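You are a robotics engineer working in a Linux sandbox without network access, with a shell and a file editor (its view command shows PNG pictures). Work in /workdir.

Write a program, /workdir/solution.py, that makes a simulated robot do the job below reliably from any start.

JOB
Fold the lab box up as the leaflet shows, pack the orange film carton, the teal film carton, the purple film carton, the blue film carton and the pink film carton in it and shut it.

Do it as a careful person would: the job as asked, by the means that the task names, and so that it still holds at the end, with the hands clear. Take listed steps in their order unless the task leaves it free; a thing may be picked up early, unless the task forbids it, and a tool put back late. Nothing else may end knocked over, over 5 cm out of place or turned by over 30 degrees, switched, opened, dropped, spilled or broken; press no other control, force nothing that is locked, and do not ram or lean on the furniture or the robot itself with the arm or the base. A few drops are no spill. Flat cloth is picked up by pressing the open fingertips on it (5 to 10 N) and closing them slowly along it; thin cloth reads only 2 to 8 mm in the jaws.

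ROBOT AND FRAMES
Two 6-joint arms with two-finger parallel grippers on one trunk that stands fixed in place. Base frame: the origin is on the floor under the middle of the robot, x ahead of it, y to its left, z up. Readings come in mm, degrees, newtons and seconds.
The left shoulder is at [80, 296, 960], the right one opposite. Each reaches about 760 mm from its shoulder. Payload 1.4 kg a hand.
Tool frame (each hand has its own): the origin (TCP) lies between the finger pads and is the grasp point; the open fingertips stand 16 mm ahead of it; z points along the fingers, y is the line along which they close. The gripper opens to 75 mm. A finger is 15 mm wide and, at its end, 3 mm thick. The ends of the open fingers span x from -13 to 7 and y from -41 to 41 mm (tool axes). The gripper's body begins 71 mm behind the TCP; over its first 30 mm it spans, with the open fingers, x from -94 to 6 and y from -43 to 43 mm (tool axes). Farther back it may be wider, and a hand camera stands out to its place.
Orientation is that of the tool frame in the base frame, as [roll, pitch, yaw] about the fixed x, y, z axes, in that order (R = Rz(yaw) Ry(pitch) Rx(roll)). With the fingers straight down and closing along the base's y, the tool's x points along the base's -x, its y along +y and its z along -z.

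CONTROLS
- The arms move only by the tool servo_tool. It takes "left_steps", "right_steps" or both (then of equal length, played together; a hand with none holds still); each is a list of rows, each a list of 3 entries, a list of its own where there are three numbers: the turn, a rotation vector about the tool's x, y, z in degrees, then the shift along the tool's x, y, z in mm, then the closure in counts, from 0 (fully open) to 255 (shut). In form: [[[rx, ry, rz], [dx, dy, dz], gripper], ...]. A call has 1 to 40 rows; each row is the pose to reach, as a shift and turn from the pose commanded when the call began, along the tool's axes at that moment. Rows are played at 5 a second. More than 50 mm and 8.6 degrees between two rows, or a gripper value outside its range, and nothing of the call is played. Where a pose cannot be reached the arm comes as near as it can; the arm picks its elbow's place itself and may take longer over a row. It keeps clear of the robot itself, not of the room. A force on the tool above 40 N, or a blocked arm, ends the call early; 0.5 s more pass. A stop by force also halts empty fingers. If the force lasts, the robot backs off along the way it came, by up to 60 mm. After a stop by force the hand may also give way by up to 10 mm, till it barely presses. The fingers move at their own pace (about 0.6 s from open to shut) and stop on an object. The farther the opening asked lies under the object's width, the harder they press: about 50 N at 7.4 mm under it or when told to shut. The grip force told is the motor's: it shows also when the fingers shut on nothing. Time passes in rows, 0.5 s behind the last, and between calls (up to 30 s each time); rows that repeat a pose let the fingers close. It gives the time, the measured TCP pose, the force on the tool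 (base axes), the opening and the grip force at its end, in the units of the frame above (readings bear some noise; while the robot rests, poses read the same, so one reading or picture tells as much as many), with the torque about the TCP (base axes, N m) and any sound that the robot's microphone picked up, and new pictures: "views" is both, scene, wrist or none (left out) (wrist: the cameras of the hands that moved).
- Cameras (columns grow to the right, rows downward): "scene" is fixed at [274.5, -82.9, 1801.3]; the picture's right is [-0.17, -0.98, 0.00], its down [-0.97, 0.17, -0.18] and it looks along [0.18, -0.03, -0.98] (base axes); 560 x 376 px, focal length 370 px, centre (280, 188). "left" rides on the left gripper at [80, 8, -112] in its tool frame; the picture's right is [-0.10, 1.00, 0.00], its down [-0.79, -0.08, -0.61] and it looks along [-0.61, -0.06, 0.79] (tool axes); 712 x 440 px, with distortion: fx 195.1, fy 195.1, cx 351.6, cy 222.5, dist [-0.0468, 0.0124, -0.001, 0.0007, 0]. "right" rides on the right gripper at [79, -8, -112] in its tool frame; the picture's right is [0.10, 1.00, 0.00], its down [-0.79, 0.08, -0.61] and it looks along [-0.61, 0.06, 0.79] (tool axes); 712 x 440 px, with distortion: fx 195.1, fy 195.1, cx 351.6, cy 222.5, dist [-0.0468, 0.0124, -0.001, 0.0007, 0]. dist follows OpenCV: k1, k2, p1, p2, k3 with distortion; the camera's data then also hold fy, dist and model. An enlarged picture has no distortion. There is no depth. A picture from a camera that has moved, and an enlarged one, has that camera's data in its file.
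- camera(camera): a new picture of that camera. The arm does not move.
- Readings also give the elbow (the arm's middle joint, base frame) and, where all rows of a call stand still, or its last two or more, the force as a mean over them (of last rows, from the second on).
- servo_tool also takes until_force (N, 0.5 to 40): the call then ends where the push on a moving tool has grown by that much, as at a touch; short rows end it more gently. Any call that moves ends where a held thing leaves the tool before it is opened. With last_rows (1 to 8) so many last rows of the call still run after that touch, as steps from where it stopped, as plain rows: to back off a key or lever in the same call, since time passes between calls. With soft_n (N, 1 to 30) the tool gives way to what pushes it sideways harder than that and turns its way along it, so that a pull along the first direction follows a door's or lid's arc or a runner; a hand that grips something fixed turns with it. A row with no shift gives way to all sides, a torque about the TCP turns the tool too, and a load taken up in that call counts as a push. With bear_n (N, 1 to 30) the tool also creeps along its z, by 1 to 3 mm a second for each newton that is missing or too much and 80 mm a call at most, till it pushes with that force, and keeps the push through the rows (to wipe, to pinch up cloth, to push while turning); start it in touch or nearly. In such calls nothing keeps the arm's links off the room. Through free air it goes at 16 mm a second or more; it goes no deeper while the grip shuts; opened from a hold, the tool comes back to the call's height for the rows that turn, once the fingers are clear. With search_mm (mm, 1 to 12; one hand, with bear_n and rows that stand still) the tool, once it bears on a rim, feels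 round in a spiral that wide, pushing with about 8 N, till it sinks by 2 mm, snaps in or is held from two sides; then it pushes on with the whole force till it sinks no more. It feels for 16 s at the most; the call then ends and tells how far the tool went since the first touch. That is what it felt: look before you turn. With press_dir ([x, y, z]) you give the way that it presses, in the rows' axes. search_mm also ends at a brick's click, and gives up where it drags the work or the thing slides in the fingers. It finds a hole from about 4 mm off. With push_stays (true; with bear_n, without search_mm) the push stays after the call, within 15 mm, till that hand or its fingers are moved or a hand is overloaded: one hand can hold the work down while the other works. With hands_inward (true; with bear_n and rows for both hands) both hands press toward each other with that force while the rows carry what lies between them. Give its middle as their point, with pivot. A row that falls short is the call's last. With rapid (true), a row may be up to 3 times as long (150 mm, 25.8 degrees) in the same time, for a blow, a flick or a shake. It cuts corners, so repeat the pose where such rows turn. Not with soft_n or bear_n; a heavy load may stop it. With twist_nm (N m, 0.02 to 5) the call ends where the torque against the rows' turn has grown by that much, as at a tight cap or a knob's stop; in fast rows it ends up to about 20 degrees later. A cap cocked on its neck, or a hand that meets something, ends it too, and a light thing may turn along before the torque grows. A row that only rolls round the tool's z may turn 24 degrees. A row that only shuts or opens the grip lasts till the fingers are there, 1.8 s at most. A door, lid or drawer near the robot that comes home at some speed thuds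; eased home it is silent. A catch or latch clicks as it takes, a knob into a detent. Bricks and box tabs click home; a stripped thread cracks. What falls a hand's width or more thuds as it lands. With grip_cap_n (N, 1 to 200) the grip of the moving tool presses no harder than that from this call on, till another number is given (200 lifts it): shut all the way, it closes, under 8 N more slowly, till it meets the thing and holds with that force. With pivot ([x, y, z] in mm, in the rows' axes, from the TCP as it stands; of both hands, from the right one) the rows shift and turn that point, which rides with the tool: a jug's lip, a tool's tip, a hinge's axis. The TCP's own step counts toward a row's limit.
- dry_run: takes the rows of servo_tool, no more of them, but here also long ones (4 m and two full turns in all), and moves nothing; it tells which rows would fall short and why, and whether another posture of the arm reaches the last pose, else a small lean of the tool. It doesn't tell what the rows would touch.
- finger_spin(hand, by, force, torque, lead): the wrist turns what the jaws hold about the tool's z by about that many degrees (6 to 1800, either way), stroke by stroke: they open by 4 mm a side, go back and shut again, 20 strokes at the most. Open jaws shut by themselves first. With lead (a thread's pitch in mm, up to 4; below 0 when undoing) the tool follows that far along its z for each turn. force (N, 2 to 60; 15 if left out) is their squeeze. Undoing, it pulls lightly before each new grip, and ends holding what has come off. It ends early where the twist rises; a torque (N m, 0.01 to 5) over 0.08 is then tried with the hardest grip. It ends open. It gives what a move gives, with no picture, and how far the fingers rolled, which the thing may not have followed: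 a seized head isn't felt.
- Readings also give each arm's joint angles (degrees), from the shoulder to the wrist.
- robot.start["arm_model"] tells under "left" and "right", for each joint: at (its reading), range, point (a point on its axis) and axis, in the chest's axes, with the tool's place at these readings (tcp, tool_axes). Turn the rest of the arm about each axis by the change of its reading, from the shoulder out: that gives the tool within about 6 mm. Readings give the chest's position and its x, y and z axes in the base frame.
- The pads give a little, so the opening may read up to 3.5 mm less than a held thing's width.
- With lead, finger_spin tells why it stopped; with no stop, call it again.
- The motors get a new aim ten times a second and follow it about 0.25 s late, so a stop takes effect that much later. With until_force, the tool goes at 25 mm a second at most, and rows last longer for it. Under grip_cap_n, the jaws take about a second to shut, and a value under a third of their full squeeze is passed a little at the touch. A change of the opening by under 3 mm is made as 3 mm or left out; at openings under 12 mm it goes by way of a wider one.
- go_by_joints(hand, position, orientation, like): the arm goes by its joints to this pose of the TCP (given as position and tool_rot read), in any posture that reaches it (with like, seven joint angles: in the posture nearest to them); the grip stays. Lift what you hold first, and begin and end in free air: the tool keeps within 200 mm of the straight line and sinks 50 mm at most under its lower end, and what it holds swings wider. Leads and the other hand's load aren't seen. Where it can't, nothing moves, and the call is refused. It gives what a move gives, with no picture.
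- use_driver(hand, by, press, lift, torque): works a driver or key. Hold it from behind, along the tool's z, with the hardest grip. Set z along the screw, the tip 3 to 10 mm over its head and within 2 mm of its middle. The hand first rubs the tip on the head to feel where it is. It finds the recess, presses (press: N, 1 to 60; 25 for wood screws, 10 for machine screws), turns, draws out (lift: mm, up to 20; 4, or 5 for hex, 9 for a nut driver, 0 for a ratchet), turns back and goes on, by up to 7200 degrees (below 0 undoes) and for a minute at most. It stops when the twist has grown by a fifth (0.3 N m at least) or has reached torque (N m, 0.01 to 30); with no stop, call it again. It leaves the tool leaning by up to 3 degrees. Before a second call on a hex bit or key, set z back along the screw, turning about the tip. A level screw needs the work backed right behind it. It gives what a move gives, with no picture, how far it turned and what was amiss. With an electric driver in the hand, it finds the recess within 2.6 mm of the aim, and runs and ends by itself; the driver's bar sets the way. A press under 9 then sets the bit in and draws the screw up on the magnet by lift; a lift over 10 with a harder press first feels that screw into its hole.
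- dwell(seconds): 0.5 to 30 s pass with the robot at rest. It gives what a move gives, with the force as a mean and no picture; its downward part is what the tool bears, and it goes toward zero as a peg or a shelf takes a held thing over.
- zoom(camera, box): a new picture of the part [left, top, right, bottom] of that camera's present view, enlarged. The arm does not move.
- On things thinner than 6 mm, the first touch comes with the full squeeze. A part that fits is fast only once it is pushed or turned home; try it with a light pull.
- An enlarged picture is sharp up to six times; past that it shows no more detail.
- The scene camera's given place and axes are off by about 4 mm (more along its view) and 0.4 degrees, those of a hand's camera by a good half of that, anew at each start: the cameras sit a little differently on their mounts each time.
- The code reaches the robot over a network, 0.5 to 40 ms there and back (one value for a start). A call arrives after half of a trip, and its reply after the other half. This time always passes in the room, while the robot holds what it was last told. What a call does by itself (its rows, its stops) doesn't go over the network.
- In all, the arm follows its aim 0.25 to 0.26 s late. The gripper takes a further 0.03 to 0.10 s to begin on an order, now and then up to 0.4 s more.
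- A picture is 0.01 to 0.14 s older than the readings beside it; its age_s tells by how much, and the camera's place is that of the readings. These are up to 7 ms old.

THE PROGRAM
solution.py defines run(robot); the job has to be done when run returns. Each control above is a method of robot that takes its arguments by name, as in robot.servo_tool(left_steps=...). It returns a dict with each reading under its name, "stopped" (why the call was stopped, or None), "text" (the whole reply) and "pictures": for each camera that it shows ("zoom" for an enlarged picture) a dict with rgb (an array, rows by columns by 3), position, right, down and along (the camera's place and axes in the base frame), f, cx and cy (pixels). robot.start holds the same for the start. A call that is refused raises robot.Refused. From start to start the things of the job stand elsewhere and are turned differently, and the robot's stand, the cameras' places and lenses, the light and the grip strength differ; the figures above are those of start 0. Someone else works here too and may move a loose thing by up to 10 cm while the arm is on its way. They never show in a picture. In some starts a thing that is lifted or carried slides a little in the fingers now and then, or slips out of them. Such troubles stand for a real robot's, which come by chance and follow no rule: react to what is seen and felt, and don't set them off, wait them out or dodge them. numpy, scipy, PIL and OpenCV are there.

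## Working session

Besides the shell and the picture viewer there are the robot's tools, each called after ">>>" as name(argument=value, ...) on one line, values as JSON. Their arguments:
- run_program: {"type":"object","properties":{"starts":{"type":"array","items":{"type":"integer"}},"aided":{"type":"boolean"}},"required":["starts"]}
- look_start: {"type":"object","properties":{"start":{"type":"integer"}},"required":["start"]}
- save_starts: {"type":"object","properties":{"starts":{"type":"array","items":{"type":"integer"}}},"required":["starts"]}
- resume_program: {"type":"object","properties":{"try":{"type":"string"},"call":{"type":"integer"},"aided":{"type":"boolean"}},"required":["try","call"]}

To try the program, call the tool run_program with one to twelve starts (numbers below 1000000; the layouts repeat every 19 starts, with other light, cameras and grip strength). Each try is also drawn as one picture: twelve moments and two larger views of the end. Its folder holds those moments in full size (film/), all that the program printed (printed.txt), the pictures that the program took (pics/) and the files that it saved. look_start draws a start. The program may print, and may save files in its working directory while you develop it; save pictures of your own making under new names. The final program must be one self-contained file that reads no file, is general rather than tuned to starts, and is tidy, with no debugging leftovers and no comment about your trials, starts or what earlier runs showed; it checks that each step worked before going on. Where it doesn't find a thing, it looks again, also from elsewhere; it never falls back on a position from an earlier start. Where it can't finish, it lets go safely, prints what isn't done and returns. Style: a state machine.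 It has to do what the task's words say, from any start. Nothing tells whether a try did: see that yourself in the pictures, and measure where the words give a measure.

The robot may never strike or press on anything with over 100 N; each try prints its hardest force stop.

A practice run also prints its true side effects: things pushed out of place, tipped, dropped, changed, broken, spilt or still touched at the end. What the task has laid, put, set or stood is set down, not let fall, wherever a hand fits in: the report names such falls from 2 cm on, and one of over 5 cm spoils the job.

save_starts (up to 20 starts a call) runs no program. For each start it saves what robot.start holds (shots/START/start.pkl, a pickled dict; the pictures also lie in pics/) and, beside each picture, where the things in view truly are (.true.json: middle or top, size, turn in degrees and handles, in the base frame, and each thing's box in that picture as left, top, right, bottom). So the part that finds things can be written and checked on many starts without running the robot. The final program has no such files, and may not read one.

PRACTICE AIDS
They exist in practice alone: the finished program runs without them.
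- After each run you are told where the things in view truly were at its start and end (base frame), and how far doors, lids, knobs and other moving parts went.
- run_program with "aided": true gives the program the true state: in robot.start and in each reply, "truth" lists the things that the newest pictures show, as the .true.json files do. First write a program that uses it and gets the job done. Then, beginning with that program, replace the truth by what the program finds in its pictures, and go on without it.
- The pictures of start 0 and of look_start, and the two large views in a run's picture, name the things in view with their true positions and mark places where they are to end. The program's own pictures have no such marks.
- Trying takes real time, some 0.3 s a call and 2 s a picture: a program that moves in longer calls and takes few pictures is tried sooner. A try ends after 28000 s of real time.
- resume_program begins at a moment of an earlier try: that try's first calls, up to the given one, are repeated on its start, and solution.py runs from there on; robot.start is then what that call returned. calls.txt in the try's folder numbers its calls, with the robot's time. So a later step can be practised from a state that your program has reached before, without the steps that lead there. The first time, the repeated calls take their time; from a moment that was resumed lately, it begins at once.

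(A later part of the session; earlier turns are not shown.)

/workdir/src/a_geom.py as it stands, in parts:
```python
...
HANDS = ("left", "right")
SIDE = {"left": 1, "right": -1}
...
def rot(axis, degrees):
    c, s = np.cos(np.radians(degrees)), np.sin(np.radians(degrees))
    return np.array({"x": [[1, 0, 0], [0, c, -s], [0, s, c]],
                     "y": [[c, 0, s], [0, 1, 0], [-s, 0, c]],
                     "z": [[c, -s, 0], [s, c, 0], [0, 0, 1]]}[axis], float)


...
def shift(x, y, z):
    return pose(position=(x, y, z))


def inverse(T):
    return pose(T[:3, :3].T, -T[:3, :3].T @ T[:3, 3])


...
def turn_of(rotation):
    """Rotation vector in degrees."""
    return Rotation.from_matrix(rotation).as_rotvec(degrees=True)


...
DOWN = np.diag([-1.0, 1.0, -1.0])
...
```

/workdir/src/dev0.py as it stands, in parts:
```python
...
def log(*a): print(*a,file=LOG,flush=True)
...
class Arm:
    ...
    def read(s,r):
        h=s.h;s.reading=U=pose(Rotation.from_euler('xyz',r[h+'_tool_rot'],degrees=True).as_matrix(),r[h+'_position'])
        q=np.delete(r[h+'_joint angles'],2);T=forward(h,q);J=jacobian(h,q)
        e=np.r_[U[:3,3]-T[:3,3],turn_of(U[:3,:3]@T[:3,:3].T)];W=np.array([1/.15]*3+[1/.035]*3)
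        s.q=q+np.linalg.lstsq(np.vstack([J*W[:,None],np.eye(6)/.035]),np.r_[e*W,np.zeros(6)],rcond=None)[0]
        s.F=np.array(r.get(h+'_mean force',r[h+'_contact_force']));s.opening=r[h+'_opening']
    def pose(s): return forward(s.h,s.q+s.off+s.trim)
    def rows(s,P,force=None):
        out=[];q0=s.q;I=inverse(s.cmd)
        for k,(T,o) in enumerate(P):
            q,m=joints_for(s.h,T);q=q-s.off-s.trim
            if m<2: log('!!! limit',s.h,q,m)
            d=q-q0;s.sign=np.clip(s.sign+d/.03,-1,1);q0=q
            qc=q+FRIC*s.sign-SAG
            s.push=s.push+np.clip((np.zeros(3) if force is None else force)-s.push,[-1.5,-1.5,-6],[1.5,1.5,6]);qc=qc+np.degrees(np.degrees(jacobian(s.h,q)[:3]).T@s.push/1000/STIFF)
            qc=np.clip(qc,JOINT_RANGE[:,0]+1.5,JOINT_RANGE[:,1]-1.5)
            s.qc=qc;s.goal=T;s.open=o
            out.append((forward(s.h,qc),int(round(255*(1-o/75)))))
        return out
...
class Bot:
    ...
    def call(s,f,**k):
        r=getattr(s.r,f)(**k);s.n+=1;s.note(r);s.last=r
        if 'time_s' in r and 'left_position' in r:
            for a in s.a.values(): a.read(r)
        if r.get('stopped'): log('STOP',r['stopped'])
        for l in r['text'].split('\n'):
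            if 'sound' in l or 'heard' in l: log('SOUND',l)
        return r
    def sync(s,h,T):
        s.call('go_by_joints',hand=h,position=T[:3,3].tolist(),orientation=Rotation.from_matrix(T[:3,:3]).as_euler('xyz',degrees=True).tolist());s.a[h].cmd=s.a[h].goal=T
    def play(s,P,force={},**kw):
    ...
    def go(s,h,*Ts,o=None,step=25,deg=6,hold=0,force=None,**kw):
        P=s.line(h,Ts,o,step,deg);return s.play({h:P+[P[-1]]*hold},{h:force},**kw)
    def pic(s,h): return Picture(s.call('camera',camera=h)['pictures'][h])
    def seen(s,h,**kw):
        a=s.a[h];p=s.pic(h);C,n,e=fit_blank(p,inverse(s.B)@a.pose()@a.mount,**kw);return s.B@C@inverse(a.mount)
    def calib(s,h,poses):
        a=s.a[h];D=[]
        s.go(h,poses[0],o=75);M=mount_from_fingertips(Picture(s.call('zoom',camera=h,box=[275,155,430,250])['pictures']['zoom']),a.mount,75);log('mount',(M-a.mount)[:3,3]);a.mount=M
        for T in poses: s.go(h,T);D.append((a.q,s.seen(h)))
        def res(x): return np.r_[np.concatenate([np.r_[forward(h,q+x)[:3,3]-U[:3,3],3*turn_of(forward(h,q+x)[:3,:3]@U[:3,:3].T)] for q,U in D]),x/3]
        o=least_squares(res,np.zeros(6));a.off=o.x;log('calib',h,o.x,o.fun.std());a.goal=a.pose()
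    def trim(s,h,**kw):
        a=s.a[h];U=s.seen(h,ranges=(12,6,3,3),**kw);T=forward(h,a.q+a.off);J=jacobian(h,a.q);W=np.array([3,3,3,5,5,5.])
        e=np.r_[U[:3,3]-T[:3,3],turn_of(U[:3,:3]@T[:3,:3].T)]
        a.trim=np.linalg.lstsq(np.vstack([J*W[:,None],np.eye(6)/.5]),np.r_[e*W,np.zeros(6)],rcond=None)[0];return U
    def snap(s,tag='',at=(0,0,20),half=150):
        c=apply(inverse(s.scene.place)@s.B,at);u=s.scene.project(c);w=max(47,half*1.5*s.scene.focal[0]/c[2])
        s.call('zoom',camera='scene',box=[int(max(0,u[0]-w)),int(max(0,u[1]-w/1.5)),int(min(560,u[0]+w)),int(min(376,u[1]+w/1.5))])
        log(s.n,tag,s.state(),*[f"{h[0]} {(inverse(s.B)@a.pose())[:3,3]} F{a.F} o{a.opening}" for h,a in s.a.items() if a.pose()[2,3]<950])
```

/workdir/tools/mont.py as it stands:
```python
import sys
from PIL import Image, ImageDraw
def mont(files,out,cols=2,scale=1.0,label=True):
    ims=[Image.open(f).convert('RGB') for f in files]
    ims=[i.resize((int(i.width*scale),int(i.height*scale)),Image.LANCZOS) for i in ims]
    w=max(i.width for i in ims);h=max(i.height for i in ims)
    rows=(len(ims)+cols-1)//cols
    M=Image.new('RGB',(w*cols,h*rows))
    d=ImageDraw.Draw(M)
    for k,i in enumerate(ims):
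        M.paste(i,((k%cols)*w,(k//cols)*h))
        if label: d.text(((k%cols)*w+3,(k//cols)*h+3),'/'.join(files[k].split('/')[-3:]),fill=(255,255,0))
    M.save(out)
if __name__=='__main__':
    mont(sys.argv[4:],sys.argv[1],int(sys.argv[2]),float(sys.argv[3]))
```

```bash
cd /workdir; d=$(ls -d runs/* | tail -1); cat $d/log.txt; python3 tools/mont.py view/a.png 3 0.9 $d/pics/*zoom.png
```

```text
mount [ 0.3  1.8 -4.9]
calib left [ 1.  -0.1  0.5 -1.   1.8  2.8] 0.3991046294561531
press 0 0.0 [0. 0. 0.] 2 F [-4.5  3.4  5.6] true [-20.7  -1.4  19.2] est [-19.2   0.2  18.9] down in tool [ -0.7   0.5 100. ] support 16.192558451022933
press 0 0.0 [  0. -15.   0.] 2 F [-3.2  3.7  5.8] true [-19.9   0.5  20.1] est [-20.7  -0.2  19.9] down in tool [26.1 -0.  96.5] support 17.130161537532103
press 0 0.0 [  0. -30.   0.] 2 F [0.1 0.2 2.2] true [-18.7  -2.   52.5] est [-18.5  -1.   51.6] down in tool [51.3  1.7 85.8] support 49.451579289820074
press 0 0.0 [  0. -45.   0.] 2 F [ 2.8 -3.4  0.8] true [-14.8  -0.8  99.1] est [-14.8  -2.2  99.3] down in tool [70.2  2.3 71.2] support 96.10637454171217
press 0 0.0 [ 0. 15.  0.] 2 F [0.3 0.5 1.4] true [  0.2  -9.1 117. ] est [ -1.1 -10.6 117. ] down in tool [-18.9   6.2  98. ] support 114.0343990533122
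press 0 0.0 [-20.   0.   0.] 2 F [0.2 0.4 2.2] true [ -4.7  -6.2 115.6] est [ -6.5  -7.8 115.8] down in tool [ 5.  39.1 91.9] support 112.59268956104665
press 0 0.0 [-40.   0.   0.] 2 F [-0.1  0.6  1.6] true [ -6.5  -4.5 109.3] est [ -8.4  -6.  109.2] down in tool [ 5.  67.5 73.6] support 106.31180502233997
press 0 0.0 [-55.   0.   0.] 2 F [ 0.1 -0.2  1.9] true [ -1.1  -7.3 109.3] est [ -2.1  -7.5 109.5] down in tool [ 6.7 84.7 52.8] support 106.31384184845001
press 0 0.0 [20.  0.  0.] 2 F [-0.   0.5  1.8] true [ -2.  -10.9 116.3] est [ -2.5 -10.9 116.4] down in tool [  6.2 -27.   96.1] support 113.31505266150998
press 50 50.1 [-20.   0.   0.] 2 F [0.1 0.6 1.7] true [ -4.3  -5.8 123.9] est [ -5.8  -7.2 123.9] down in tool [ 5.3 39.1 91.9] support 120.9252904515497
press 50 50.1 [-40.   0.   0.] 2 F [0.2 0.3 1.8] true [ -5.3  -5.1 127.7] est [ -6.8  -6.4 127.7] down in tool [ 5.8 67.8 73.3] support 124.69513399936477
```

View /workdir/view/a.png

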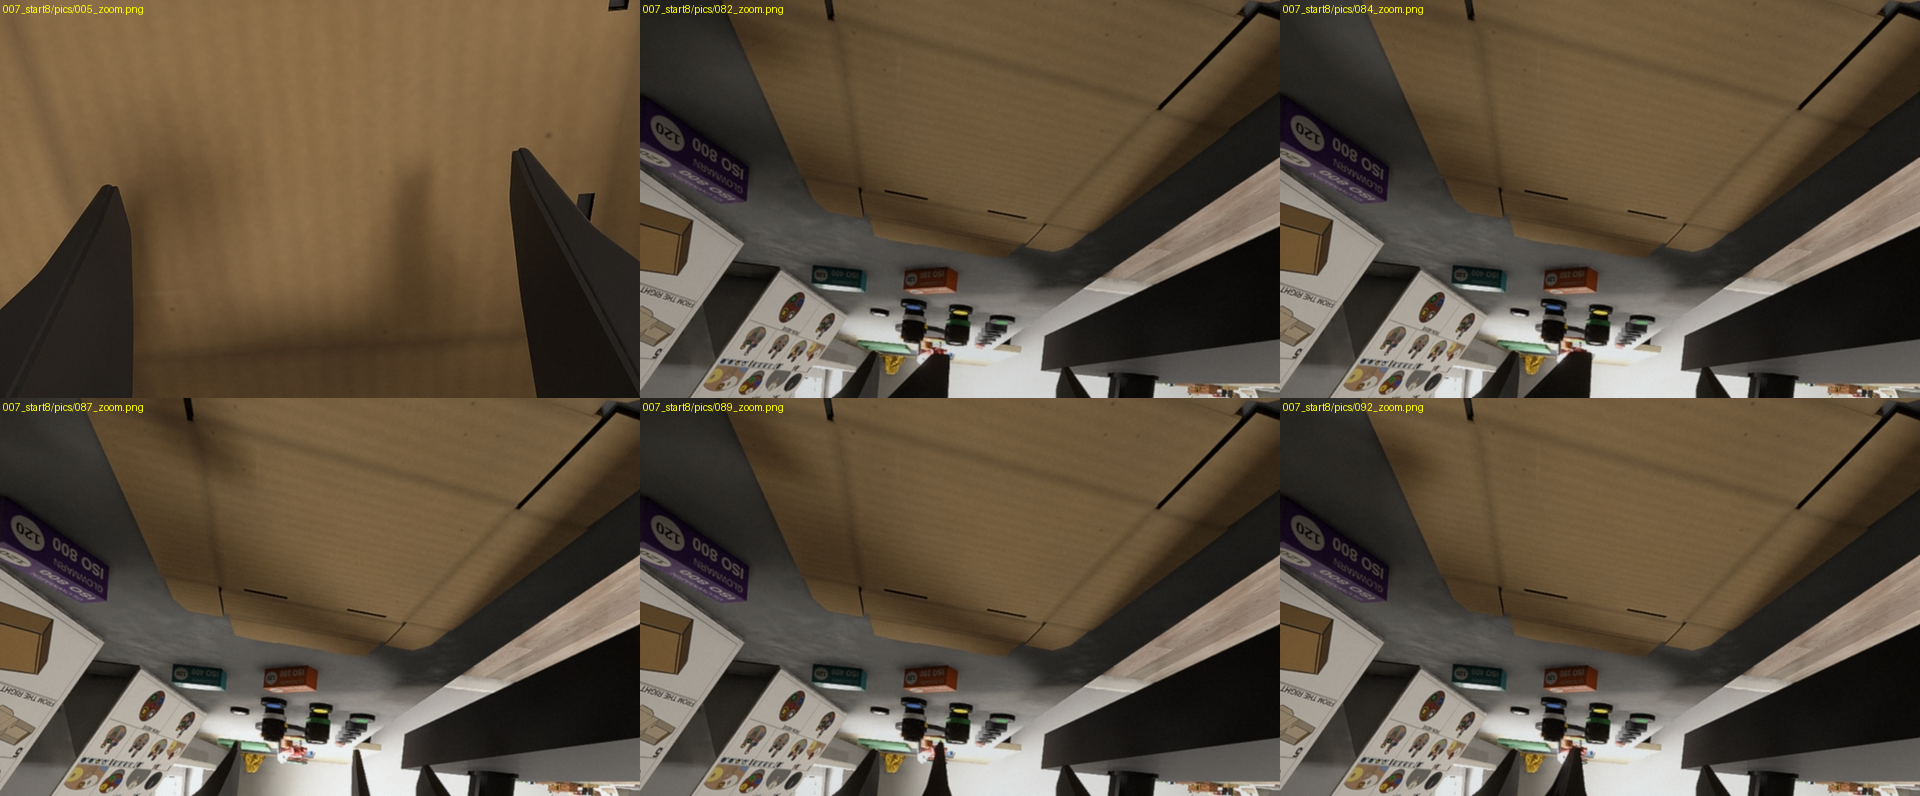

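```bash
cd /workdir; cat > src/e4.py <<'EOF'
def run(robot):
    b=Bot(robot)
    for h in HANDS: b.sync(h,pose(DOWN,[350,300*SIDE[h],900]))
    def dry(h,Ts):
        I=inverse(b.a[h].cmd)
        r=robot.dry_run(**{h+'_steps':[[turn_of((I@T)[:3,:3]).tolist(),(I@T)[:3,3].tolist(),255] for T in Ts]});return r
    b.sync('left',pose(DOWN,[350,30,800]))
    t=time.time()
    for z in (700,760,800,850,900):
        r=dry('left',[pose(DOWN,[350-5*k,30,z]) for k in range(40)]);log('z',z,r['text'][:420])
    log(r.keys(),time.time()-t)
    for R in (rot('z',90),rot('y',-30),rot('y',-45)@rot('z',90)):
        r=dry('left',[pose(R@DOWN,[400-6*k,30,760]) for k in range(40)]);log(turn_of(R),r['text'][:220])
    b.sync('left',pose(DOWN,[350,30,800]))
    for R,x in ((np.eye(3),350),(rot('x',20),350),(rot('z',-60),350)):
        r=dry('right',[pose(R@DOWN,[x,-170+5*k,800]) for k in range(40)]);log('pair',turn_of(R),r['text'][:320])
    b.go('left',pose(DOWN,[330,20,790]),o=0)
    b.go('right',pose(rot('x',15)@rot('z',90)@DOWN,[330,-110,900]),o=75)
    for yaw,o in ((0,0),(0,75),(-90,75),(-90,0),(70,0)):
        b.go('left',pose(rot('z',yaw)@DOWN,[330,20,790]),o=o,hold=4);b.snap(at=(0,0,100),half=110)
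    log(b.go('left',pose(DOWN,[230,20,790]))['text'])
EOF
./mk e4
```

```text
(no output)
```

>>> run_program(starts=[10], aided=true)

```text
start 10: the program ran to its end; ended at 20 s after 28 calls; force stops 0; side effects: none; picture: runs/008_start10/film.png
truly, at the start (base frame, mm): lab box middle [353.0, 98.0, 741.0], turned 151.0 degrees; orange film carton middle [599.0, 272.0, 754.0], turned -149.0 degrees; lab box inside top [352.0, 96.0, 743.0], turned 151.0 degrees; teal film carton middle [549.0, 80.0, 754.0], turned 125.0 degrees; purple film carton middle [490.0, -67.0, 754.0], turned 142.0 degrees; blue film carton middle [481.0, -166.0, 758.0], turned 169.0 degrees; pink film carton middle [554.0, -253.0, 758.0], turned 166.0 degrees; lab box right side middle [261.0, 149.0, 741.0], turned to 0.0 degrees (shut 90.0, open 0.0); lab box front wall middle [402.0, 186.0, 741.0], turned to -0.0 degrees (shut 90.0, open 0.0); lab box back wall middle [305.0, 9.0, 741.0], turned to -0.0 degrees (shut 90.0, open 0.0); lab box right back ear middle [212.0, 61.0, 741.0], turned to 0.0 degrees (shut 90.0, open 0.0); lab box right front ear middle [310.0, 238.0, 741.0], turned to -0.0 degrees (shut 90.0, open 0.0); lab box wall top middle [415.0, 210.0, 741.0], turned to -0.0 degrees (shut 90.0, open 0.0); lab box left side middle [446.0, 47.0, 741.0], turned to -0.0 degrees (shut 90.0, open 0.0); lab box inner wall middle [428.0, 234.0, 741.0], turned to 0.0 degrees (shut 90.0, open 0.0); lab box left back ear middle [397.0, -41.0, 741.0], turned to 0.0 degrees (shut 90.0, open 0.0)
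truly, at the end (base frame, mm): lab box middle [353.0, 98.0, 741.0], turned 151.0 degrees; orange film carton middle [599.0, 272.0, 754.0], turned -149.0 degrees; lab box inside top [352.0, 96.0, 743.0], turned 151.0 degrees; teal film carton middle [549.0, 80.0, 754.0], turned 125.0 degrees; purple film carton middle [490.0, -67.0, 754.0], turned 142.0 degrees; blue film carton middle [481.0, -166.0, 758.0], turned 169.0 degrees; pink film carton middle [554.0, -253.0, 758.0], turned 166.0 degrees; lab box back wall middle [305.0, 9.0, 741.0], turned to -0.0 degrees (shut 90.0, open 0.0); lab box right back ear middle [212.0, 61.0, 741.0], turned to 0.0 degrees (shut 90.0, open 0.0); lab box lid middle [259.0, -74.0, 741.0], turned to 0.0 degrees (shut 90.0, open 0.0); lab box right lid wing middle [174.0, -31.0, 741.0], turned to 0.0 degrees (shut 90.0, open 0.0); lab box right side middle [261.0, 149.0, 741.0], turned to 0.0 degrees (shut 90.0, open 0.0); lab box left lid wing middle [341.0, -123.0, 741.0], turned to 0.0 degrees (shut 90.0, open 0.0); lab box left back ear middle [397.0, -41.0, 741.0], turned to 0.0 degrees (shut 90.0, open 0.0); lab box lid flap middle [215.0, -154.0, 741.0], turned to 0.0 degrees (shut 90.0, open 0.0); lab box left side middle [446.0, 47.0, 741.0], turned to -0.0 degrees (shut 90.0, open 0.0)
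truly, parts that move: lab box right side turns from 90 (shut) to 0 (open) degrees: 0 at the start, 0 to 0 on the way, 0 at the end; lab box front wall turns from 90 (shut) to 0 (open) degrees: -0 at the start, -0 to -0 on the way, -0 at the end; lab box back wall turns from 90 (shut) to 0 (open) degrees: -0 at the start, -0 to -0 on the way, -0 at the end; lab box right back ear turns from 90 (shut) to 0 (open) degrees: 0 at the start, 0 to 0 on the way, 0 at the end; lab box right front ear turns from 90 (shut) to 0 (open) degrees: -0 at the start, -0 to -0 on the way, -0 at the end; lab box wall top turns from 90 (shut) to 0 (open) degrees: -0 at the start, -0 to -0 on the way, -0 at the end; lab box left side turns from 90 (shut) to 0 (open) degrees: -0 at the start, -0 to -0 on the way, -0 at the end; lab box inner wall turns from 90 (shut) to 0 (open) degrees: 0 at the start, 0 to 0 on the way, 0 at the end
```

```bash
cd /workdir; d=$(ls -d runs/* | tail -1); cat $d/log.txt; python3 tools/mont.py view/a.png 3 0.9 $d/pics/*zoom.png
```

```text
z 700 left hand would fall short: row 19, 20, 21, 22, 23, 24, 25, 26, 27, 28, 29, 30, 31, 32, 33, 34, 35, 36, 37, 38, 39, 40 (row 19: the arm would meet the robot's body; short by 6.0 mm and 0.0 degrees; no clear posture reaches the last pose from here)
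z 760 left hand would fall short: row 38, 39, 40 (row 38: the arm would meet the robot's body; short by 6.0 mm and 0.0 degrees; no clear posture reaches the last pose from here; it does with the tool turned by [0.0, 30.0, 0.0] degrees about the base axes)
z 800 left hand would fall short: row 38, 39, 40 (row 38: the arm would meet the robot's body; short by 6.0 mm and 0.0 degrees; no clear posture reaches the last pose from here)
z 850 left hand would fall short: row 38, 39, 40 (row 38: the arm would meet the robot's body; short by 6.0 mm and 0.0 degrees; no clear posture reaches the last pose from here)
z 900 every row is in reach
dict_keys(['stopped', 'text', 'every row is in reach', 'truth', 'pictures']) 0.5583963394165039
[ 0.  0. 90.] left hand would fall short: row 1, 2, 3, 4, 5, 6, 7, 8, 9, 10, 11, 12, 13, 14, 15, 16, 17, 18, 19, 20, 21, 22, 23, 24, 25, 26, 27, 28, 29, 30, 31, 32, 33, 34, 35, 36, 37, 38, 39, 40 (row 1: joint 6 at its end (1 is at th
[  0. -30.   0.] left hand would fall short: row 16, 17, 18, 19, 20, 21, 22, 23, 24, 25, 26, 27, 28, 29, 30, 31, 32, 33, 34, 35, 36, 37, 38, 39, 40 (row 16: the arm would meet the robot's body; short by 4.0 mm and 0.0 degrees; no clear p
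[-35.2 -35.2  84.9] left hand would fall short: row 1, 2, 3, 4, 5, 6, 7, 8, 9, 10, 11, 12, 13, 14, 15, 16, 17, 18, 19, 20, 21, 22, 23, 24, 25, 26, 27, 28, 29, 30, 31, 32, 33, 34, 35, 36, 37, 38, 39, 40 (row 1: joint 6 at its end (1 is at th
pair [0. 0. 0.] right hand would fall short: row 13, 14, 15, 16, 17, 18, 19, 20, 21, 22, 23, 24, 25, 26, 27, 28, 29, 30, 31, 32, 33, 34, 35, 36, 37, 38, 39, 40 (row 13: the arm would meet the other arm; short by 6.0 mm and 0.0 degrees; no clear posture reaches the last pose from here)
pair [20.  0.  0.] right hand would fall short: row 24, 25, 26, 27, 28, 29, 30, 31, 32, 33, 34, 35, 36, 37, 38, 39, 40 (row 24: the arm would meet the other arm; short by 4.0 mm and 0.0 degrees; no clear posture reaches the last pose from here; it does with the tool turned by [21.0, -20.0, -7.0] degrees about the base axes)
pair [  0.   0. -60.] right hand would fall short: row 20, 21, 22, 23, 24, 25, 26, 27, 28, 29, 30, 31, 32, 33, 34, 35, 36, 37, 38, 39, 40 (row 20: the arm would meet the other arm; short by 3.0 mm and 0.0 degrees; no clear posture reaches the last pose from here; it does with the tool turned by [15.0, -26.0, 0.0] degrees about the base axes
8  ([353.0, 98.0, 741.0], 151.0, 0, {}) l [ 18.4 -77.8  50.3] F[-2.7  2.1  0.5] o0.0 r [  91.7 -208.7  158.9] F[-2.8 -2.7 -0.6] o75.0
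10  ([353.0, 98.0, 741.0], 151.0, 0, {}) l [ 17.5 -78.9  50.1] F[0.4 0.5 1.1] o74.8 r [  91.7 -208.7  158.9] F[-3.3 -3.  -0.9] o75.0
12  ([353.0, 98.0, 741.0], 151.0, 0, {}) l [ 17.5 -78.9  50.1] F[0.3 0.4 1.8] o74.8 r [  91.7 -208.7  158.9] F[-2.7 -2.9  0.1] o75.0
14  ([353.0, 98.0, 741.0], 151.0, 0, {}) l [ 19.7 -80.2  44.9] F[-0.6  0.4  1.5] o0.0 r [  91.1 -208.   158.8] F[-3.1 -2.5 -0.9] o75.0
16  ([353.0, 98.0, 741.0], 151.0, 0, {}) l [  4.5 -74.7  37.6] F[ 3.7 -1.8 -1.6] o0.0 r [  91.1 -208.   158.8] F[-2.4 -2.5 -0.6] o75.0
time_s: 20.4
left_position: [253.1, 21.1, 779.8]
left_tool_rot: [177.3, -1.2, -150.5]
left_contact_force: [1.5, -1.9, -1.7]
left_wrist_torque: [0.09, 0.0, 0.03]
left_opening: 0.0
left_grip_force: 37.0
left_joint angles: [47.7, 33.3, 0.0, 110.4, 39.3, 89.4, 77.2]
left_elbow: [170.9, 177.8, 1181.2]
left hand out of reach, approached as far as the arm can: row 9 (row 9: the arm would meet the other arm; short by 6.0 mm and 4.0 degrees)
right_position: [332.0, -128.1, 898.8]
right_tool_rot: [178.9, 13.7, -99.0]
right_contact_force: [-4.3, -2.8, -0.9]
right_wrist_torque: [-0.08, 0.02, -0.09]
right_opening: 75.0
right_grip_force: 0.1
right_joint angles: [32.4, 11.9, 0.0, 109.0, 50.8, 79.0, -47.9]
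right_elbow: [123.0, -259.9, 1217.9]
left joints allow a turn about the tool's z of: [0.0, -40.0]
chest position: [-0.0, 0.0, 960.1]
chest axes: [[1.0, 0.0, 0.0], [0.0, 1.0, 0.0], [0.0, 0.0, 1.0]]
```

View /workdir/view/a.png

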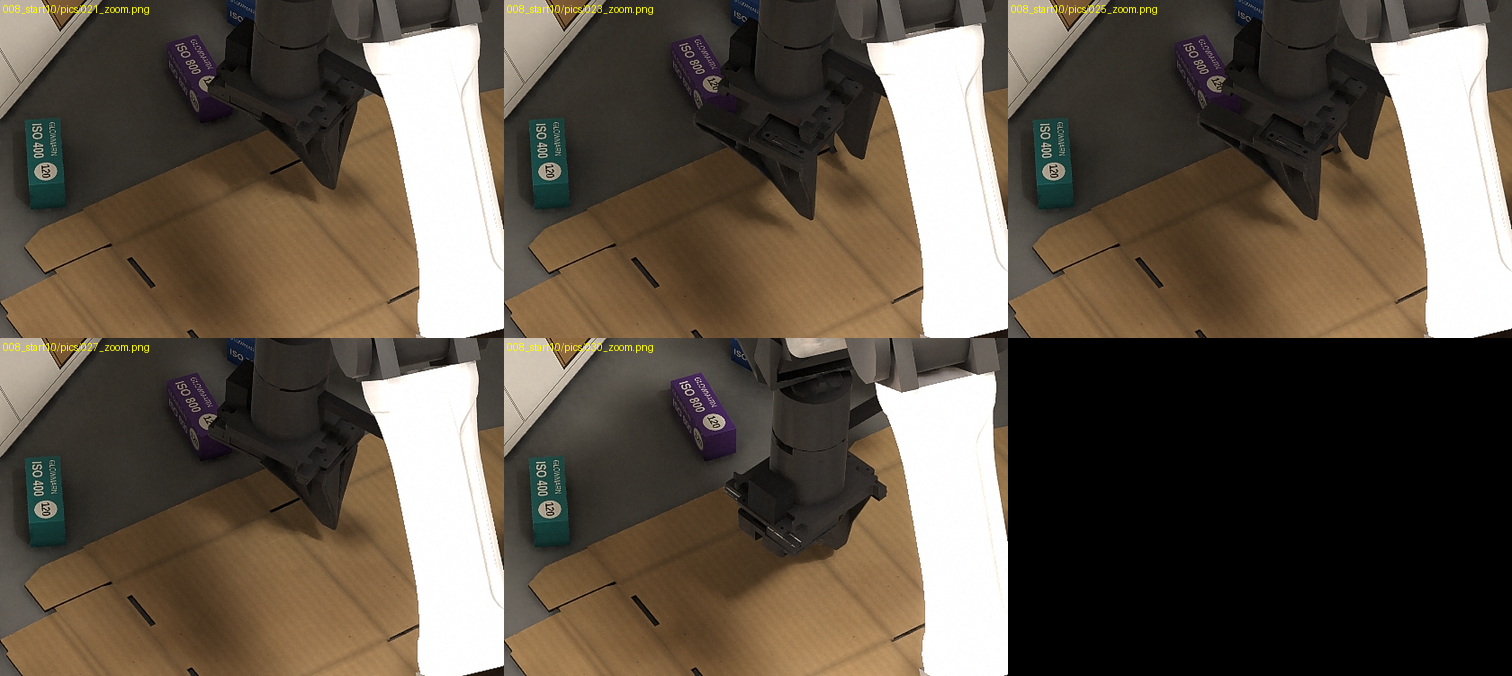

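```bash
cd /workdir; python3 - <<'EOF'
s=open('/workdir/src/dev0.py').read()
s=s.replace("for k,(T,o) in enumerate(P):","for k,(T,o,*f) in enumerate(P):\n            if f: force=f[0]")
s=s.replace("if 'sound' in l or 'heard' in l: log('SOUND',l)","if not any(l.startswith(x) for x in ('time','left_','right_','chest','left joints','right joints')) and 'times;' not in l and f!='camera': log('TEXT',l[:200])")
s+='''
def tool(R,tip,at=(0,0,16)):
    R=R@DOWN;return pose(R,np.array(tip,float)-R@at)
def setup(robot):
    b=Bot(robot)
    for h in HANDS: b.sync(h,pose(DOWN,[300,300*SIDE[h],980]))
    for h in HANDS:
        b.calib(h,[b.B@pose(DOWN,[-20,0,80]),b.B@pose(DOWN,[-20,60*SIDE[h],180]),b.B@pose(rot('z',-70*SIDE[h])@DOWN,[60,60*SIDE[h],80])]);b.go(h,pose(DOWN,[320,250*SIDE[h],900]))
    return b
def press(b,h,R,xy,F=10,o=0,z=3):
    B=b.B;b.go(h,B@tool(R,[*xy,z+70]),B@tool(R,[*xy,z+8]),o=o);b.go(h,B@tool(R,[*xy,z-1]),step=3);b.go(h,b.a[h].goal,force=np.array([0,0,-F]),hold=2)
def save(b):
    pickle.dump({h:vars(a) for h,a in b.a.items()},open('/workdir/view/state_%s_%d.pkl'%(os.getcwd().split('/')[-1][:3],b.n),'wb'));log('SAVED',b.n)
def resume(robot,name):
    b=Bot.__new__(Bot);b.r=robot;b.ang={};b.n=int(name.split('_')[1]);b.a={}
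    for h,v in pickle.load(open('/workdir/view/state_%s.pkl'%name,'rb')).items(): b.a[h]=Arm.__new__(Arm);vars(b.a[h]).update(v)
    b.scene=b.pic('scene');return b
import os
'''
open('/workdir/src/dev0.py','w').write(s)
EOF
cat > src/e5.py <<'EOF'
def run(robot):
    b=setup(robot);B=b.B
    press(b,'right',rot('x',35),(-30,-60))
    try: save(b)
    except Exception as e: log(e)
    h='left';R=rot('x',-20)@rot('y',5)@rot('z',-90);at=(2,37.5,16);Y=35
    b.go(h,B@tool(R,[137,Y,60],at),B@tool(R,[137,Y,10],at),o=75);b.trim(h)
    b.go(h,B@tool(R,[136,Y,0],at),step=3);b.snap('down')
    b.go(h,B@tool(R,[129,Y,0],at),step=2,force=B[:3,:3]@[-4,0,-1],hold=2);b.snap('edge');log((inverse(B)@b.seen(h)@[*at,1]))
    def arc(a0,a1,N=4):
        P=[]
        for a in np.radians(np.linspace(a0,a1,int(abs(a1-a0)/3)+1)[1:]):
            u=np.array([np.cos(a),0,np.sin(a)]);P.append((B@tool(R,np.array([81.5,Y,0])+47.7*u,at),75,B[:3,:3]@(-N*u)))
        b.play({h:P});b.snap('arc %d'%a1)
    for a in range(0,60,10): arc(a,a+10)
    b.go(h,shift(20,0,15)@b.a[h].goal,step=5);b.snap('released')
    b.call('dwell',seconds=5);b.snap('5s')
EOF
./mk e5
```

```text
(no output)
```

>>> run_program(starts=[8], aided=true)

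```text
start 8: the program ran to its end; ended at 53 s after 46 calls; force stops 0; side effects: lab box is still touched; picture: runs/009_start8/film.png
truly, at the start (base frame, mm): lab box middle [332.0, 26.0, 741.0], turned 173.0 degrees; orange film carton middle [370.0, 309.0, 754.0], turned 34.0 degrees; lab box inside top [331.0, 25.0, 743.0], turned 173.0 degrees; teal film carton middle [511.0, 356.0, 754.0], turned -177.0 degrees; purple film carton middle [538.0, 54.0, 754.0], turned -69.0 degrees; blue film carton middle [502.0, -155.0, 758.0], turned -170.0 degrees; pink film carton middle [510.0, -221.0, 758.0], turned 180.0 degrees; lab box wall top middle [348.0, 154.0, 741.0], turned to -0.0 degrees (shut 90.0, open 0.0); lab box front wall middle [345.0, 126.0, 741.0], turned to -0.0 degrees (shut 90.0, open 0.0); lab box right front ear middle [240.0, 142.0, 741.0], turned to -0.0 degrees (shut 90.0, open 0.0); lab box inner wall middle [352.0, 180.0, 741.0], turned to 0.0 degrees (shut 90.0, open 0.0); lab box right side middle [227.0, 40.0, 741.0], turned to -0.0 degrees (shut 90.0, open 0.0); lab box left front ear middle [449.0, 115.0, 741.0], turned to -0.0 degrees (shut 90.0, open 0.0); lab box lid flap middle [295.0, -258.0, 741.0], turned to 0.0 degrees (shut 90.0, open 0.0); lab box left side middle [436.0, 13.0, 741.0], turned to -0.0 degrees (shut 90.0, open 0.0); lab box back wall middle [319.0, -73.0, 741.0], turned to -0.0 degrees (shut 90.0, open 0.0)
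truly, at the end (base frame, mm): lab box middle [322.0, 30.0, 741.0], turned 177.0 degrees; orange film carton middle [370.0, 309.0, 754.0], turned 34.0 degrees; lab box inside top [322.0, 28.0, 743.0], turned 177.0 degrees; teal film carton middle [511.0, 356.0, 754.0], turned -177.0 degrees; purple film carton middle [538.0, 54.0, 754.0], turned -69.0 degrees; blue film carton middle [502.0, -155.0, 758.0], turned -170.0 degrees; pink film carton middle [510.0, -221.0, 758.0], turned 180.0 degrees; lab box back wall middle [317.0, -71.0, 741.0], turned to 0.0 degrees (shut 90.0, open 0.0); lab box left side middle [427.0, 25.0, 742.0], turned to 0.0 degrees (shut 90.0, open 0.0); lab box right back ear middle [212.0, -66.0, 742.0], turned to 0.0 degrees (shut 90.0, open 0.0); lab box left front ear middle [432.0, 127.0, 742.0], turned to 0.0 degrees (shut 90.0, open 0.0); lab box right side middle [216.0, 34.0, 742.0], turned to 0.0 degrees (shut 90.0, open 0.0); lab box lid middle [313.0, -166.0, 741.0], turned to -0.0 degrees (shut 90.0, open 0.0); lab box left back ear middle [423.0, -75.0, 742.0], turned to 0.0 degrees (shut 90.0, open 0.0); lab box right lid wing middle [218.0, -165.0, 742.0], turned to 0.0 degrees (shut 90.0, open 0.0); lab box front wall middle [326.0, 130.0, 742.0], turned to 0.0 degrees (shut 90.0, open 0.0)
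truly, parts that move: lab box wall top turns from 90 (shut) to 0 (open) degrees: -0 at the start, -0 to -0 on the way, 0 at the end; lab box front wall turns from 90 (shut) to 0 (open) degrees: -0 at the start, -0 to -0 on the way, 0 at the end; lab box right front ear turns from 90 (shut) to 0 (open) degrees: -0 at the start, -0 to -0 on the way, -0 at the end; lab box inner wall turns from 90 (shut) to 0 (open) degrees: 0 at the start, 0 to 0 on the way, -0 at the end; lab box right side turns from 90 (shut) to 0 (open) degrees: -0 at the start, -0 to -0 on the way, 0 at the end; lab box left front ear turns from 90 (shut) to 0 (open) degrees: -0 at the start, -0 to -0 on the way, 0 at the end; lab box lid flap turns from 90 (shut) to 0 (open) degrees: 0 at the start, 0 to 0 on the way, 0 at the end; lab box left side turns from 90 (shut) to 0 (open) degrees: -0 at the start, -0 to -0 on the way, 0 at the end
```

```bash
cd /workdir; d=$(ls -d runs/* | tail -1); cat $d/log.txt
```

```text
mount [ 0.3  1.8 -4.9]
calib left [ 0.8 -0.6  1.  -1.2  1.8  2.9] 0.8284011992507024
mount [ 2.4 -3.7 -2. ]
calib right [-0.2 -0.1  0.9 -0.9  0.  -1. ] 0.5301936114806726
SAVED 23
27 down ([332.0, 27.0, 741.0], 173.0, 0, {}) l [101.6  38.2  21.7] F[ 0.6 -0.4  2.1] o75.0 r [-30.2 -70.9  12.8] F[-0.8 -0.7  9.2] o0.0
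29 edge ([332.0, 27.0, 741.0], 173.0, 0, {}) l [90.2 39.5 19.9] F[ 7.3 -1.3  1.3] o75.0 r [-30.2 -70.9  12.8] F[-0.1 -0.3  9. ] o0.0
[129.2  36.    0.9   1. ]
32 arc 10 ([324.0, 29.0, 741.0], 176.0, 0, {}) l [91.5 36.1 21.6] F[ 4.9 -0.9 -1.5] o75.0 r [-28.3 -71.2  12.9] F[-0.4 -0.2  9. ] o0.0
34 arc 20 ([322.0, 30.0, 741.0], 177.0, 0, {}) l [80.2 37.6 26. ] F[ 3.9 -2.1 -1.1] o75.0 r [-28.2 -71.7  12.9] F[0.4 0.5 8.7] o0.0
36 arc 30 ([322.0, 30.0, 741.0], 177.0, 0, {}) l [69.8 39.3 29.9] F[ 5.6 -1.7 -1.5] o75.0 r [-28.3 -71.7  12.9] F[0.5 1.1 8.5] o0.0
38 arc 40 ([322.0, 30.0, 741.0], 177.0, 0, {}) l [66.9 40.4 36. ] F[ 4.6 -2.4 -1.8] o75.0 r [-28.3 -71.7  12.9] F[1.1 0.1 9.3] o0.0
40 arc 50 ([322.0, 30.0, 741.0], 177.0, 0, {}) l [63.9 39.3 39.9] F[ 4.6 -2.3 -2. ] o75.0 r [-28.3 -71.7  12.9] F[-0.4  0.   9. ] o0.0
42 arc 60 ([322.0, 30.0, 741.0], 177.0, 0, {}) l [60.6 39.2 44.4] F[ 4.9 -2.7 -1.5] o75.0 r [-28.3 -71.7  12.9] F[ 0.7  0.  10. ] o0.0
44 released ([322.0, 30.0, 741.0], 177.0, 0, {}) l [105.7  30.4  78.3] F[-5.1  2.3  0.3] o75.0 r [-28.2 -71.7  12.9] F[-0.4  0.5  9.5] o0.0
46 5s ([322.0, 30.0, 741.0], 177.0, 0, {}) l [104.3  31.2  77.8] F[-5.7  2.3  0.2] o75.0 r [-28.3 -71.7  12.9] F[ 0.1 -0.3  9.4] o0.0
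```

```bash
cd /workdir; cat > src/e5.py <<'EOF'
def run(robot):
    b=setup(robot);B=b.B
    press(b,'right',rot('x',35)@rot('z',90),(0,-110),F=18,o=75)
    save(b)
    h='left';at=(2,37.5,16);Y=10
    for tilt,N in ((5,4),(15,4),(25,4),(15,8)):
        B=b.B;R=rot('x',-20)@rot('y',tilt)@rot('z',-90);log('TRY',tilt,N)
        R=rot('y',tilt)@rot('x',-15)@rot('z',-90)
        b.go(h,B@tool(R,[137,Y,60],at),B@tool(R,[137,Y,10],at),o=75);b.trim(h)
        b.go(h,B@tool(R,[136,Y,0],at),step=3,force=np.array([0,0,-2]))
        b.go(h,B@tool(R,[129,Y,0],at),step=2,force=B[:3,:3]@[-N,0,-1],hold=2);b.snap('edge');log((inverse(B)@b.seen(h)@[*at,1]))
        def arc(a0,a1):
            P=[]
            for a in np.radians(np.linspace(a0,a1,int(abs(a1-a0)/2)+1)[1:]):
                u=np.array([np.cos(a),0,np.sin(a)]);P.append((B@tool(R,np.array([81.5,Y,0])+47.7*u,at),75,B[:3,:3]@(-N*u)))
            b.play({h:P});b.snap('arc %d'%a1)
        for a in range(0,60,10):
            arc(a,a+10)
            if a>0 and b.ang['far side']<2: break
        b.go(h,shift(20,0,25)@b.a[h].goal,step=5);b.snap('released')
        if b.ang['far side']>3: break
    b.call('dwell',seconds=5);b.snap('5s');save(b)
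EOF
./mk e5
```

```text
(no output)
```

>>> run_program(starts=[8], aided=true)

```text
start 8: the program ran to its end; ended at 80 s after 73 calls; force stops 0; side effects: lab box back is still touched; picture: runs/010_start8/film.png
truly, at the start (base frame, mm): lab box middle [332.0, 26.0, 741.0], turned 173.0 degrees; orange film carton middle [370.0, 309.0, 754.0], turned 34.0 degrees; lab box inside top [331.0, 25.0, 743.0], turned 173.0 degrees; teal film carton middle [511.0, 356.0, 754.0], turned -177.0 degrees; purple film carton middle [538.0, 54.0, 754.0], turned -69.0 degrees; blue film carton middle [502.0, -155.0, 758.0], turned -170.0 degrees; pink film carton middle [510.0, -221.0, 758.0], turned 180.0 degrees; lab box wall top middle [348.0, 154.0, 741.0], turned to -0.0 degrees (shut 90.0, open 0.0); lab box front wall middle [345.0, 126.0, 741.0], turned to -0.0 degrees (shut 90.0, open 0.0); lab box right front ear middle [240.0, 142.0, 741.0], turned to -0.0 degrees (shut 90.0, open 0.0); lab box inner wall middle [352.0, 180.0, 741.0], turned to 0.0 degrees (shut 90.0, open 0.0); lab box right side middle [227.0, 40.0, 741.0], turned to -0.0 degrees (shut 90.0, open 0.0); lab box left front ear middle [449.0, 115.0, 741.0], turned to -0.0 degrees (shut 90.0, open 0.0); lab box lid flap middle [295.0, -258.0, 741.0], turned to 0.0 degrees (shut 90.0, open 0.0); lab box left side middle [436.0, 13.0, 741.0], turned to -0.0 degrees (shut 90.0, open 0.0); lab box back wall middle [319.0, -73.0, 741.0], turned to -0.0 degrees (shut 90.0, open 0.0)
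truly, at the end (base frame, mm): lab box middle [331.0, 29.0, 741.0], turned 173.0 degrees; orange film carton middle [370.0, 309.0, 754.0], turned 34.0 degrees; lab box inside top [331.0, 27.0, 743.0], turned 173.0 degrees; teal film carton middle [511.0, 356.0, 754.0], turned -177.0 degrees; purple film carton middle [538.0, 54.0, 754.0], turned -69.0 degrees; blue film carton middle [502.0, -155.0, 758.0], turned -170.0 degrees; pink film carton middle [510.0, -221.0, 758.0], turned 180.0 degrees; lab box back wall middle [320.0, -71.0, 741.0], turned to -0.0 degrees (shut 90.0, open 0.0); lab box left side middle [436.0, 17.0, 742.0], turned to 0.8 degrees (shut 90.0, open 0.0); lab box lid middle [309.0, -166.0, 742.0], turned to 0.3 degrees (shut 90.0, open 0.0); lab box left back ear middle [424.0, -83.0, 742.0], turned to 0.9 degrees (shut 90.0, open 0.0); lab box right back ear middle [215.0, -59.0, 742.0], turned to 0.9 degrees (shut 90.0, open 0.0); lab box left front ear middle [448.0, 119.0, 742.0], turned to -0.0 degrees (shut 90.0, open 0.0); lab box left lid wing middle [403.0, -180.0, 742.0], turned to 0.0 degrees (shut 90.0, open 0.0); lab box right lid wing middle [214.0, -158.0, 742.0], turned to 0.0 degrees (shut 90.0, open 0.0); lab box front wall middle [343.0, 129.0, 742.0], turned to 0.1 degrees (shut 90.0, open 0.0)
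truly, parts that move: lab box wall top turns from 90 (shut) to 0 (open) degrees: -0 at the start, -0 to -0 on the way, -0 at the end; lab box front wall turns from 90 (shut) to 0 (open) degrees: -0 at the start, -0 to 0.1 on the way, 0.1 at the end; lab box right front ear turns from 90 (shut) to 0 (open) degrees: -0 at the start, -0 to -0 on the way, -0 at the end; lab box inner wall turns from 90 (shut) to 0 (open) degrees: 0 at the start, 0 to 0 on the way, -0 at the end; lab box right side turns from 90 (shut) to 0 (open) degrees: -0 at the start, -0 to -0 on the way, 0 at the end; lab box left front ear turns from 90 (shut) to 0 (open) degrees: -0 at the start, -0 to -0 on the way, -0 at the end; lab box lid flap turns from 90 (shut) to 0 (open) degrees: 0 at the start, 0 to 0 on the way, -0 at the end; lab box left side turns from 90 (shut) to 0 (open) degrees: -0 at the start, -0 to 1.6 on the way, 0.8 at the end
```

```bash
cd /workdir; d=$(ls -d runs/* | tail -1); cut -c1-150 $d/log.txt
```

```text
mount [ 0.3  1.8 -4.9]
calib left [ 0.8 -0.5  0.8 -1.1  1.8  3. ] 0.8352549159933943
mount [ 2.4 -3.7 -2. ]
calib right [-0.2 -0.1  0.9 -0.8  0.  -1. ] 0.4933881859717669
SAVED 23
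TRY 5 4
28 edge ([333.0, 28.0, 741.0], 173.0, 0, {}) l [95.5 12.5 28.8] F[ 7.6 -1.5  4.1] o75.0 r [  -4.8 -124.1   13.9] F[-0.8 -3.2 25.3] o75.0
[129.5   7.2  31.2   1. ]
31 arc 10 ([333.0, 28.0, 742.0], 173.0, 0, {}) l [88.7 11.6 30.4] F[ 7.7 -2.6  0.8] o75.0 r [  -4.8 -124.1   13.9] F[-0.7 -2.5 26.3] o75.0
33 arc 20 ([333.0, 28.0, 741.0], 173.0, 0, {}) l [88.3 12.  30.5] F[ 9.1 -3.9 -1.1] o75.0 r [  -4.1 -123.7   14.2] F[-2.6 -4.1 26.1] o75.0
35 released ([333.0, 28.0, 742.0], 173.0, 0, {'far side': 1.3, 'near back ear': 0.9, 'far back ear': 0.8}) l [112.3  13.8  65. ] F[-4.8  2.3  0.6] o75
TRY 15 4
40 edge ([333.0, 28.0, 742.0], 173.0, 0, {'far side': 1.3, 'near back ear': 0.9, 'far back ear': 0.8}) l [94.4 15.1 31.9] F[ 8.9 -1.7  3.2] o75.0 r [ 
[129.1  -2.9   4.6   1. ]
43 arc 10 ([333.0, 28.0, 744.0], 173.0, 2, {'far side': 1.6, 'back': 1.5, 'near back ear': 1.5, 'far back ear': 1.4}) l [93.6 14.9 35.3] F[ 8.3 -1.6  
45 arc 20 ([333.0, 28.0, 742.0], 173.0, 0, {'far side': 1.2, 'near back ear': 1.4, 'far back ear': 1.4}) l [93.1 15.  32.4] F[11.7 -4.1 -1.6] o75.0 r 
47 released ([333.0, 28.0, 741.0], 173.0, 0, {'far side': 1.3, 'near back ear': 1.3, 'far back ear': 1.3}) l [116.8  14.4  71.3] F[-8.2  3.2  0.1] o75
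TRY 25 4
!!! limit left [ 31.9  81.6  11.4  99.3  65.8 -66.6] -30.09276071370647
!!! limit left [ 31.4  81.4  11.4 104.4  63.8 -67.6] -58.846608916647625
!!! limit left [ 31.4  84.   11.4 101.8  63.8 -67.6] -52.49248769638911
!!! limit left [ 31.4  86.6  11.4  99.2  63.8 -67.6] -48.01548713095424
!!! limit left [ 31.7  86.1  12.5  98.3  63.9 -67.3] -47.29566171902117
!!! limit left [ 31.7  86.4  12.5  98.   63.9 -67.3] -46.59476706483065
!!! limit left [ 31.7  86.6  12.5  97.7  63.9 -67.3] -45.912803136532645
!!! limit left [ 31.7  86.9  12.5  97.5  63.9 -67.3] -45.24976990224382
!!! limit left [ 31.8  86.9  12.5  97.4  63.9 -67.2] -42.63104131373433
!!! limit left [ 31.9  86.9  12.5  97.4  63.8 -67.1] -40.02143157360035
!!! limit left [ 32.   86.8  12.5  97.4  63.8 -67.1] -37.420939966296395
!!! limit left [ 32.   86.8  12.5  97.4  63.8 -67. ] -34.82956576864632
!!! limit left [ 32.   86.8  12.5  97.4  63.8 -67. ] -34.82956576864632
!!! limit left [ 32.   86.8  12.5  97.4  63.8 -67. ] -34.82956576864632
52 edge ([333.0, 28.0, 741.0], 173.0, 0, {'far side': 1.3, 'near back ear': 1.3, 'far back ear': 1.3}) l [132.6  -5.3  28.2] F[-0.7  2.8  3.1] o75.0 r
[168.8  -9.    1.9   1. ]
!!! limit left [ 32.   86.6  12.5  97.6  63.8 -67. ] -35.27235584247846
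!!! limit left [ 32.   86.5  12.5  97.7  63.8 -67. ] -35.341663707827244
!!! limit left [ 32.   86.3  12.5  97.9  63.8 -67. ] -35.33310642990427
!!! limit left [ 32.1  86.1  12.5  98.1  63.8 -67. ] -35.24670000186124
!!! limit left [ 32.1  85.9  12.5  98.3  63.8 -67. ] -35.0825549242633
55 arc 10 ([333.0, 28.0, 741.0], 173.0, 0, {'far side': 1.3, 'near back ear': 1.2, 'far back ear': 1.3}) l [134.1  -7.5  37.5] F[-0.7  1.6  1.3] o75.0
!!! limit left [ 32.1  85.8  12.5  98.4  63.8 -66.9] -34.840876048758
!!! limit left [ 32.1  85.6  12.5  98.6  63.8 -66.9] -34.52196230796635
!!! limit left [ 32.1  85.4  12.5  98.8  63.8 -66.9] -34.1262063319966
!!! limit left [ 32.1  85.2  12.5  98.9  63.8 -66.9] -33.654093952109
!!! limit left [ 32.2  85.   12.5  99.1  63.8 -66.8] -33.1062035922005
57 arc 20 ([333.0, 28.0, 741.0], 173.0, 0, {'far side': 1.3, 'near back ear': 1.2, 'far back ear': 1.3}) l [131.7 -11.1  36.6] F[-0.2  0.5  0. ] o75.0
!!! limit left [ 32.   84.7  12.5  99.5  63.8 -67. ] -37.672805396971256
!!! limit left [ 31.8  84.3  12.5 100.   63.9 -67.2] -42.30134164781102
!!! limit left [ 31.7  84.   12.5 100.4  63.9 -67.4] -46.991823494523544
!!! limit left [ 31.5  83.7  12.5 100.8  63.9 -67.5] -51.74426197862204
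!!! limit left [ 31.4  83.3  12.5 101.2  64.  -67.7] -56.558668031952166
!!! limit left [ 31.2  83.   12.5 101.6  64.  -67.9] -61.43505247548114
!!! limit left [ 31.   82.7  12.5 102.   64.1 -68. ] -66.37342601825165
59 released ([333.0, 28.0, 741.0], 173.0, 0, {'far side': 1.3, 'near back ear': 1.2, 'far back ear': 1.3}) l [148.3   2.9  52.9] F[ 0.5  0.8 -1.9] o75
TRY 15 8
!!! limit left [ 32.1  80.8  12.5  98.7  65.8 -66.4] -30.09276071370647
64 edge ([333.0, 28.0, 741.0], 173.0, 0, {'far side': 1.2, 'near back ear': 1.2, 'far back ear': 1.3}) l [93.4 12.6 31.9] F[ 9.9 -2.1  2.6] o75.0 r [ 
[122.2   6.7  40.7   1. ]
67 arc 10 ([333.0, 28.0, 742.0], 173.0, 0, {'far side': 1.2, 'near back ear': 1.2, 'far back ear': 1.3}) l [93.3 12.7 33.1] F[ 8.6 -1.2 -0.1] o75.0 r 
69 arc 20 ([331.0, 29.0, 742.0], 173.0, 0, {'far side': 1.1, 'near back ear': 1.2, 'far back ear': 1.3}) l [93.8 13.9 32.7] F[10.9 -3.5 -1.2] o75.0 r 
71 released ([331.0, 29.0, 741.0], 173.0, 0, {'far side': 0.8, 'near back ear': 0.9, 'far back ear': 0.9}) l [118.3  14.   68.5] F[ 1.  -1.1 -0.2] o75
73 5s ([331.0, 29.0, 741.0], 173.0, 0, {'far side': 0.8, 'near back ear': 0.9, 'far back ear': 0.9}) l [118.3  14.1  68.4] F[-0.  -0.6  0.9] o75.0 r [
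SAVED 73
```

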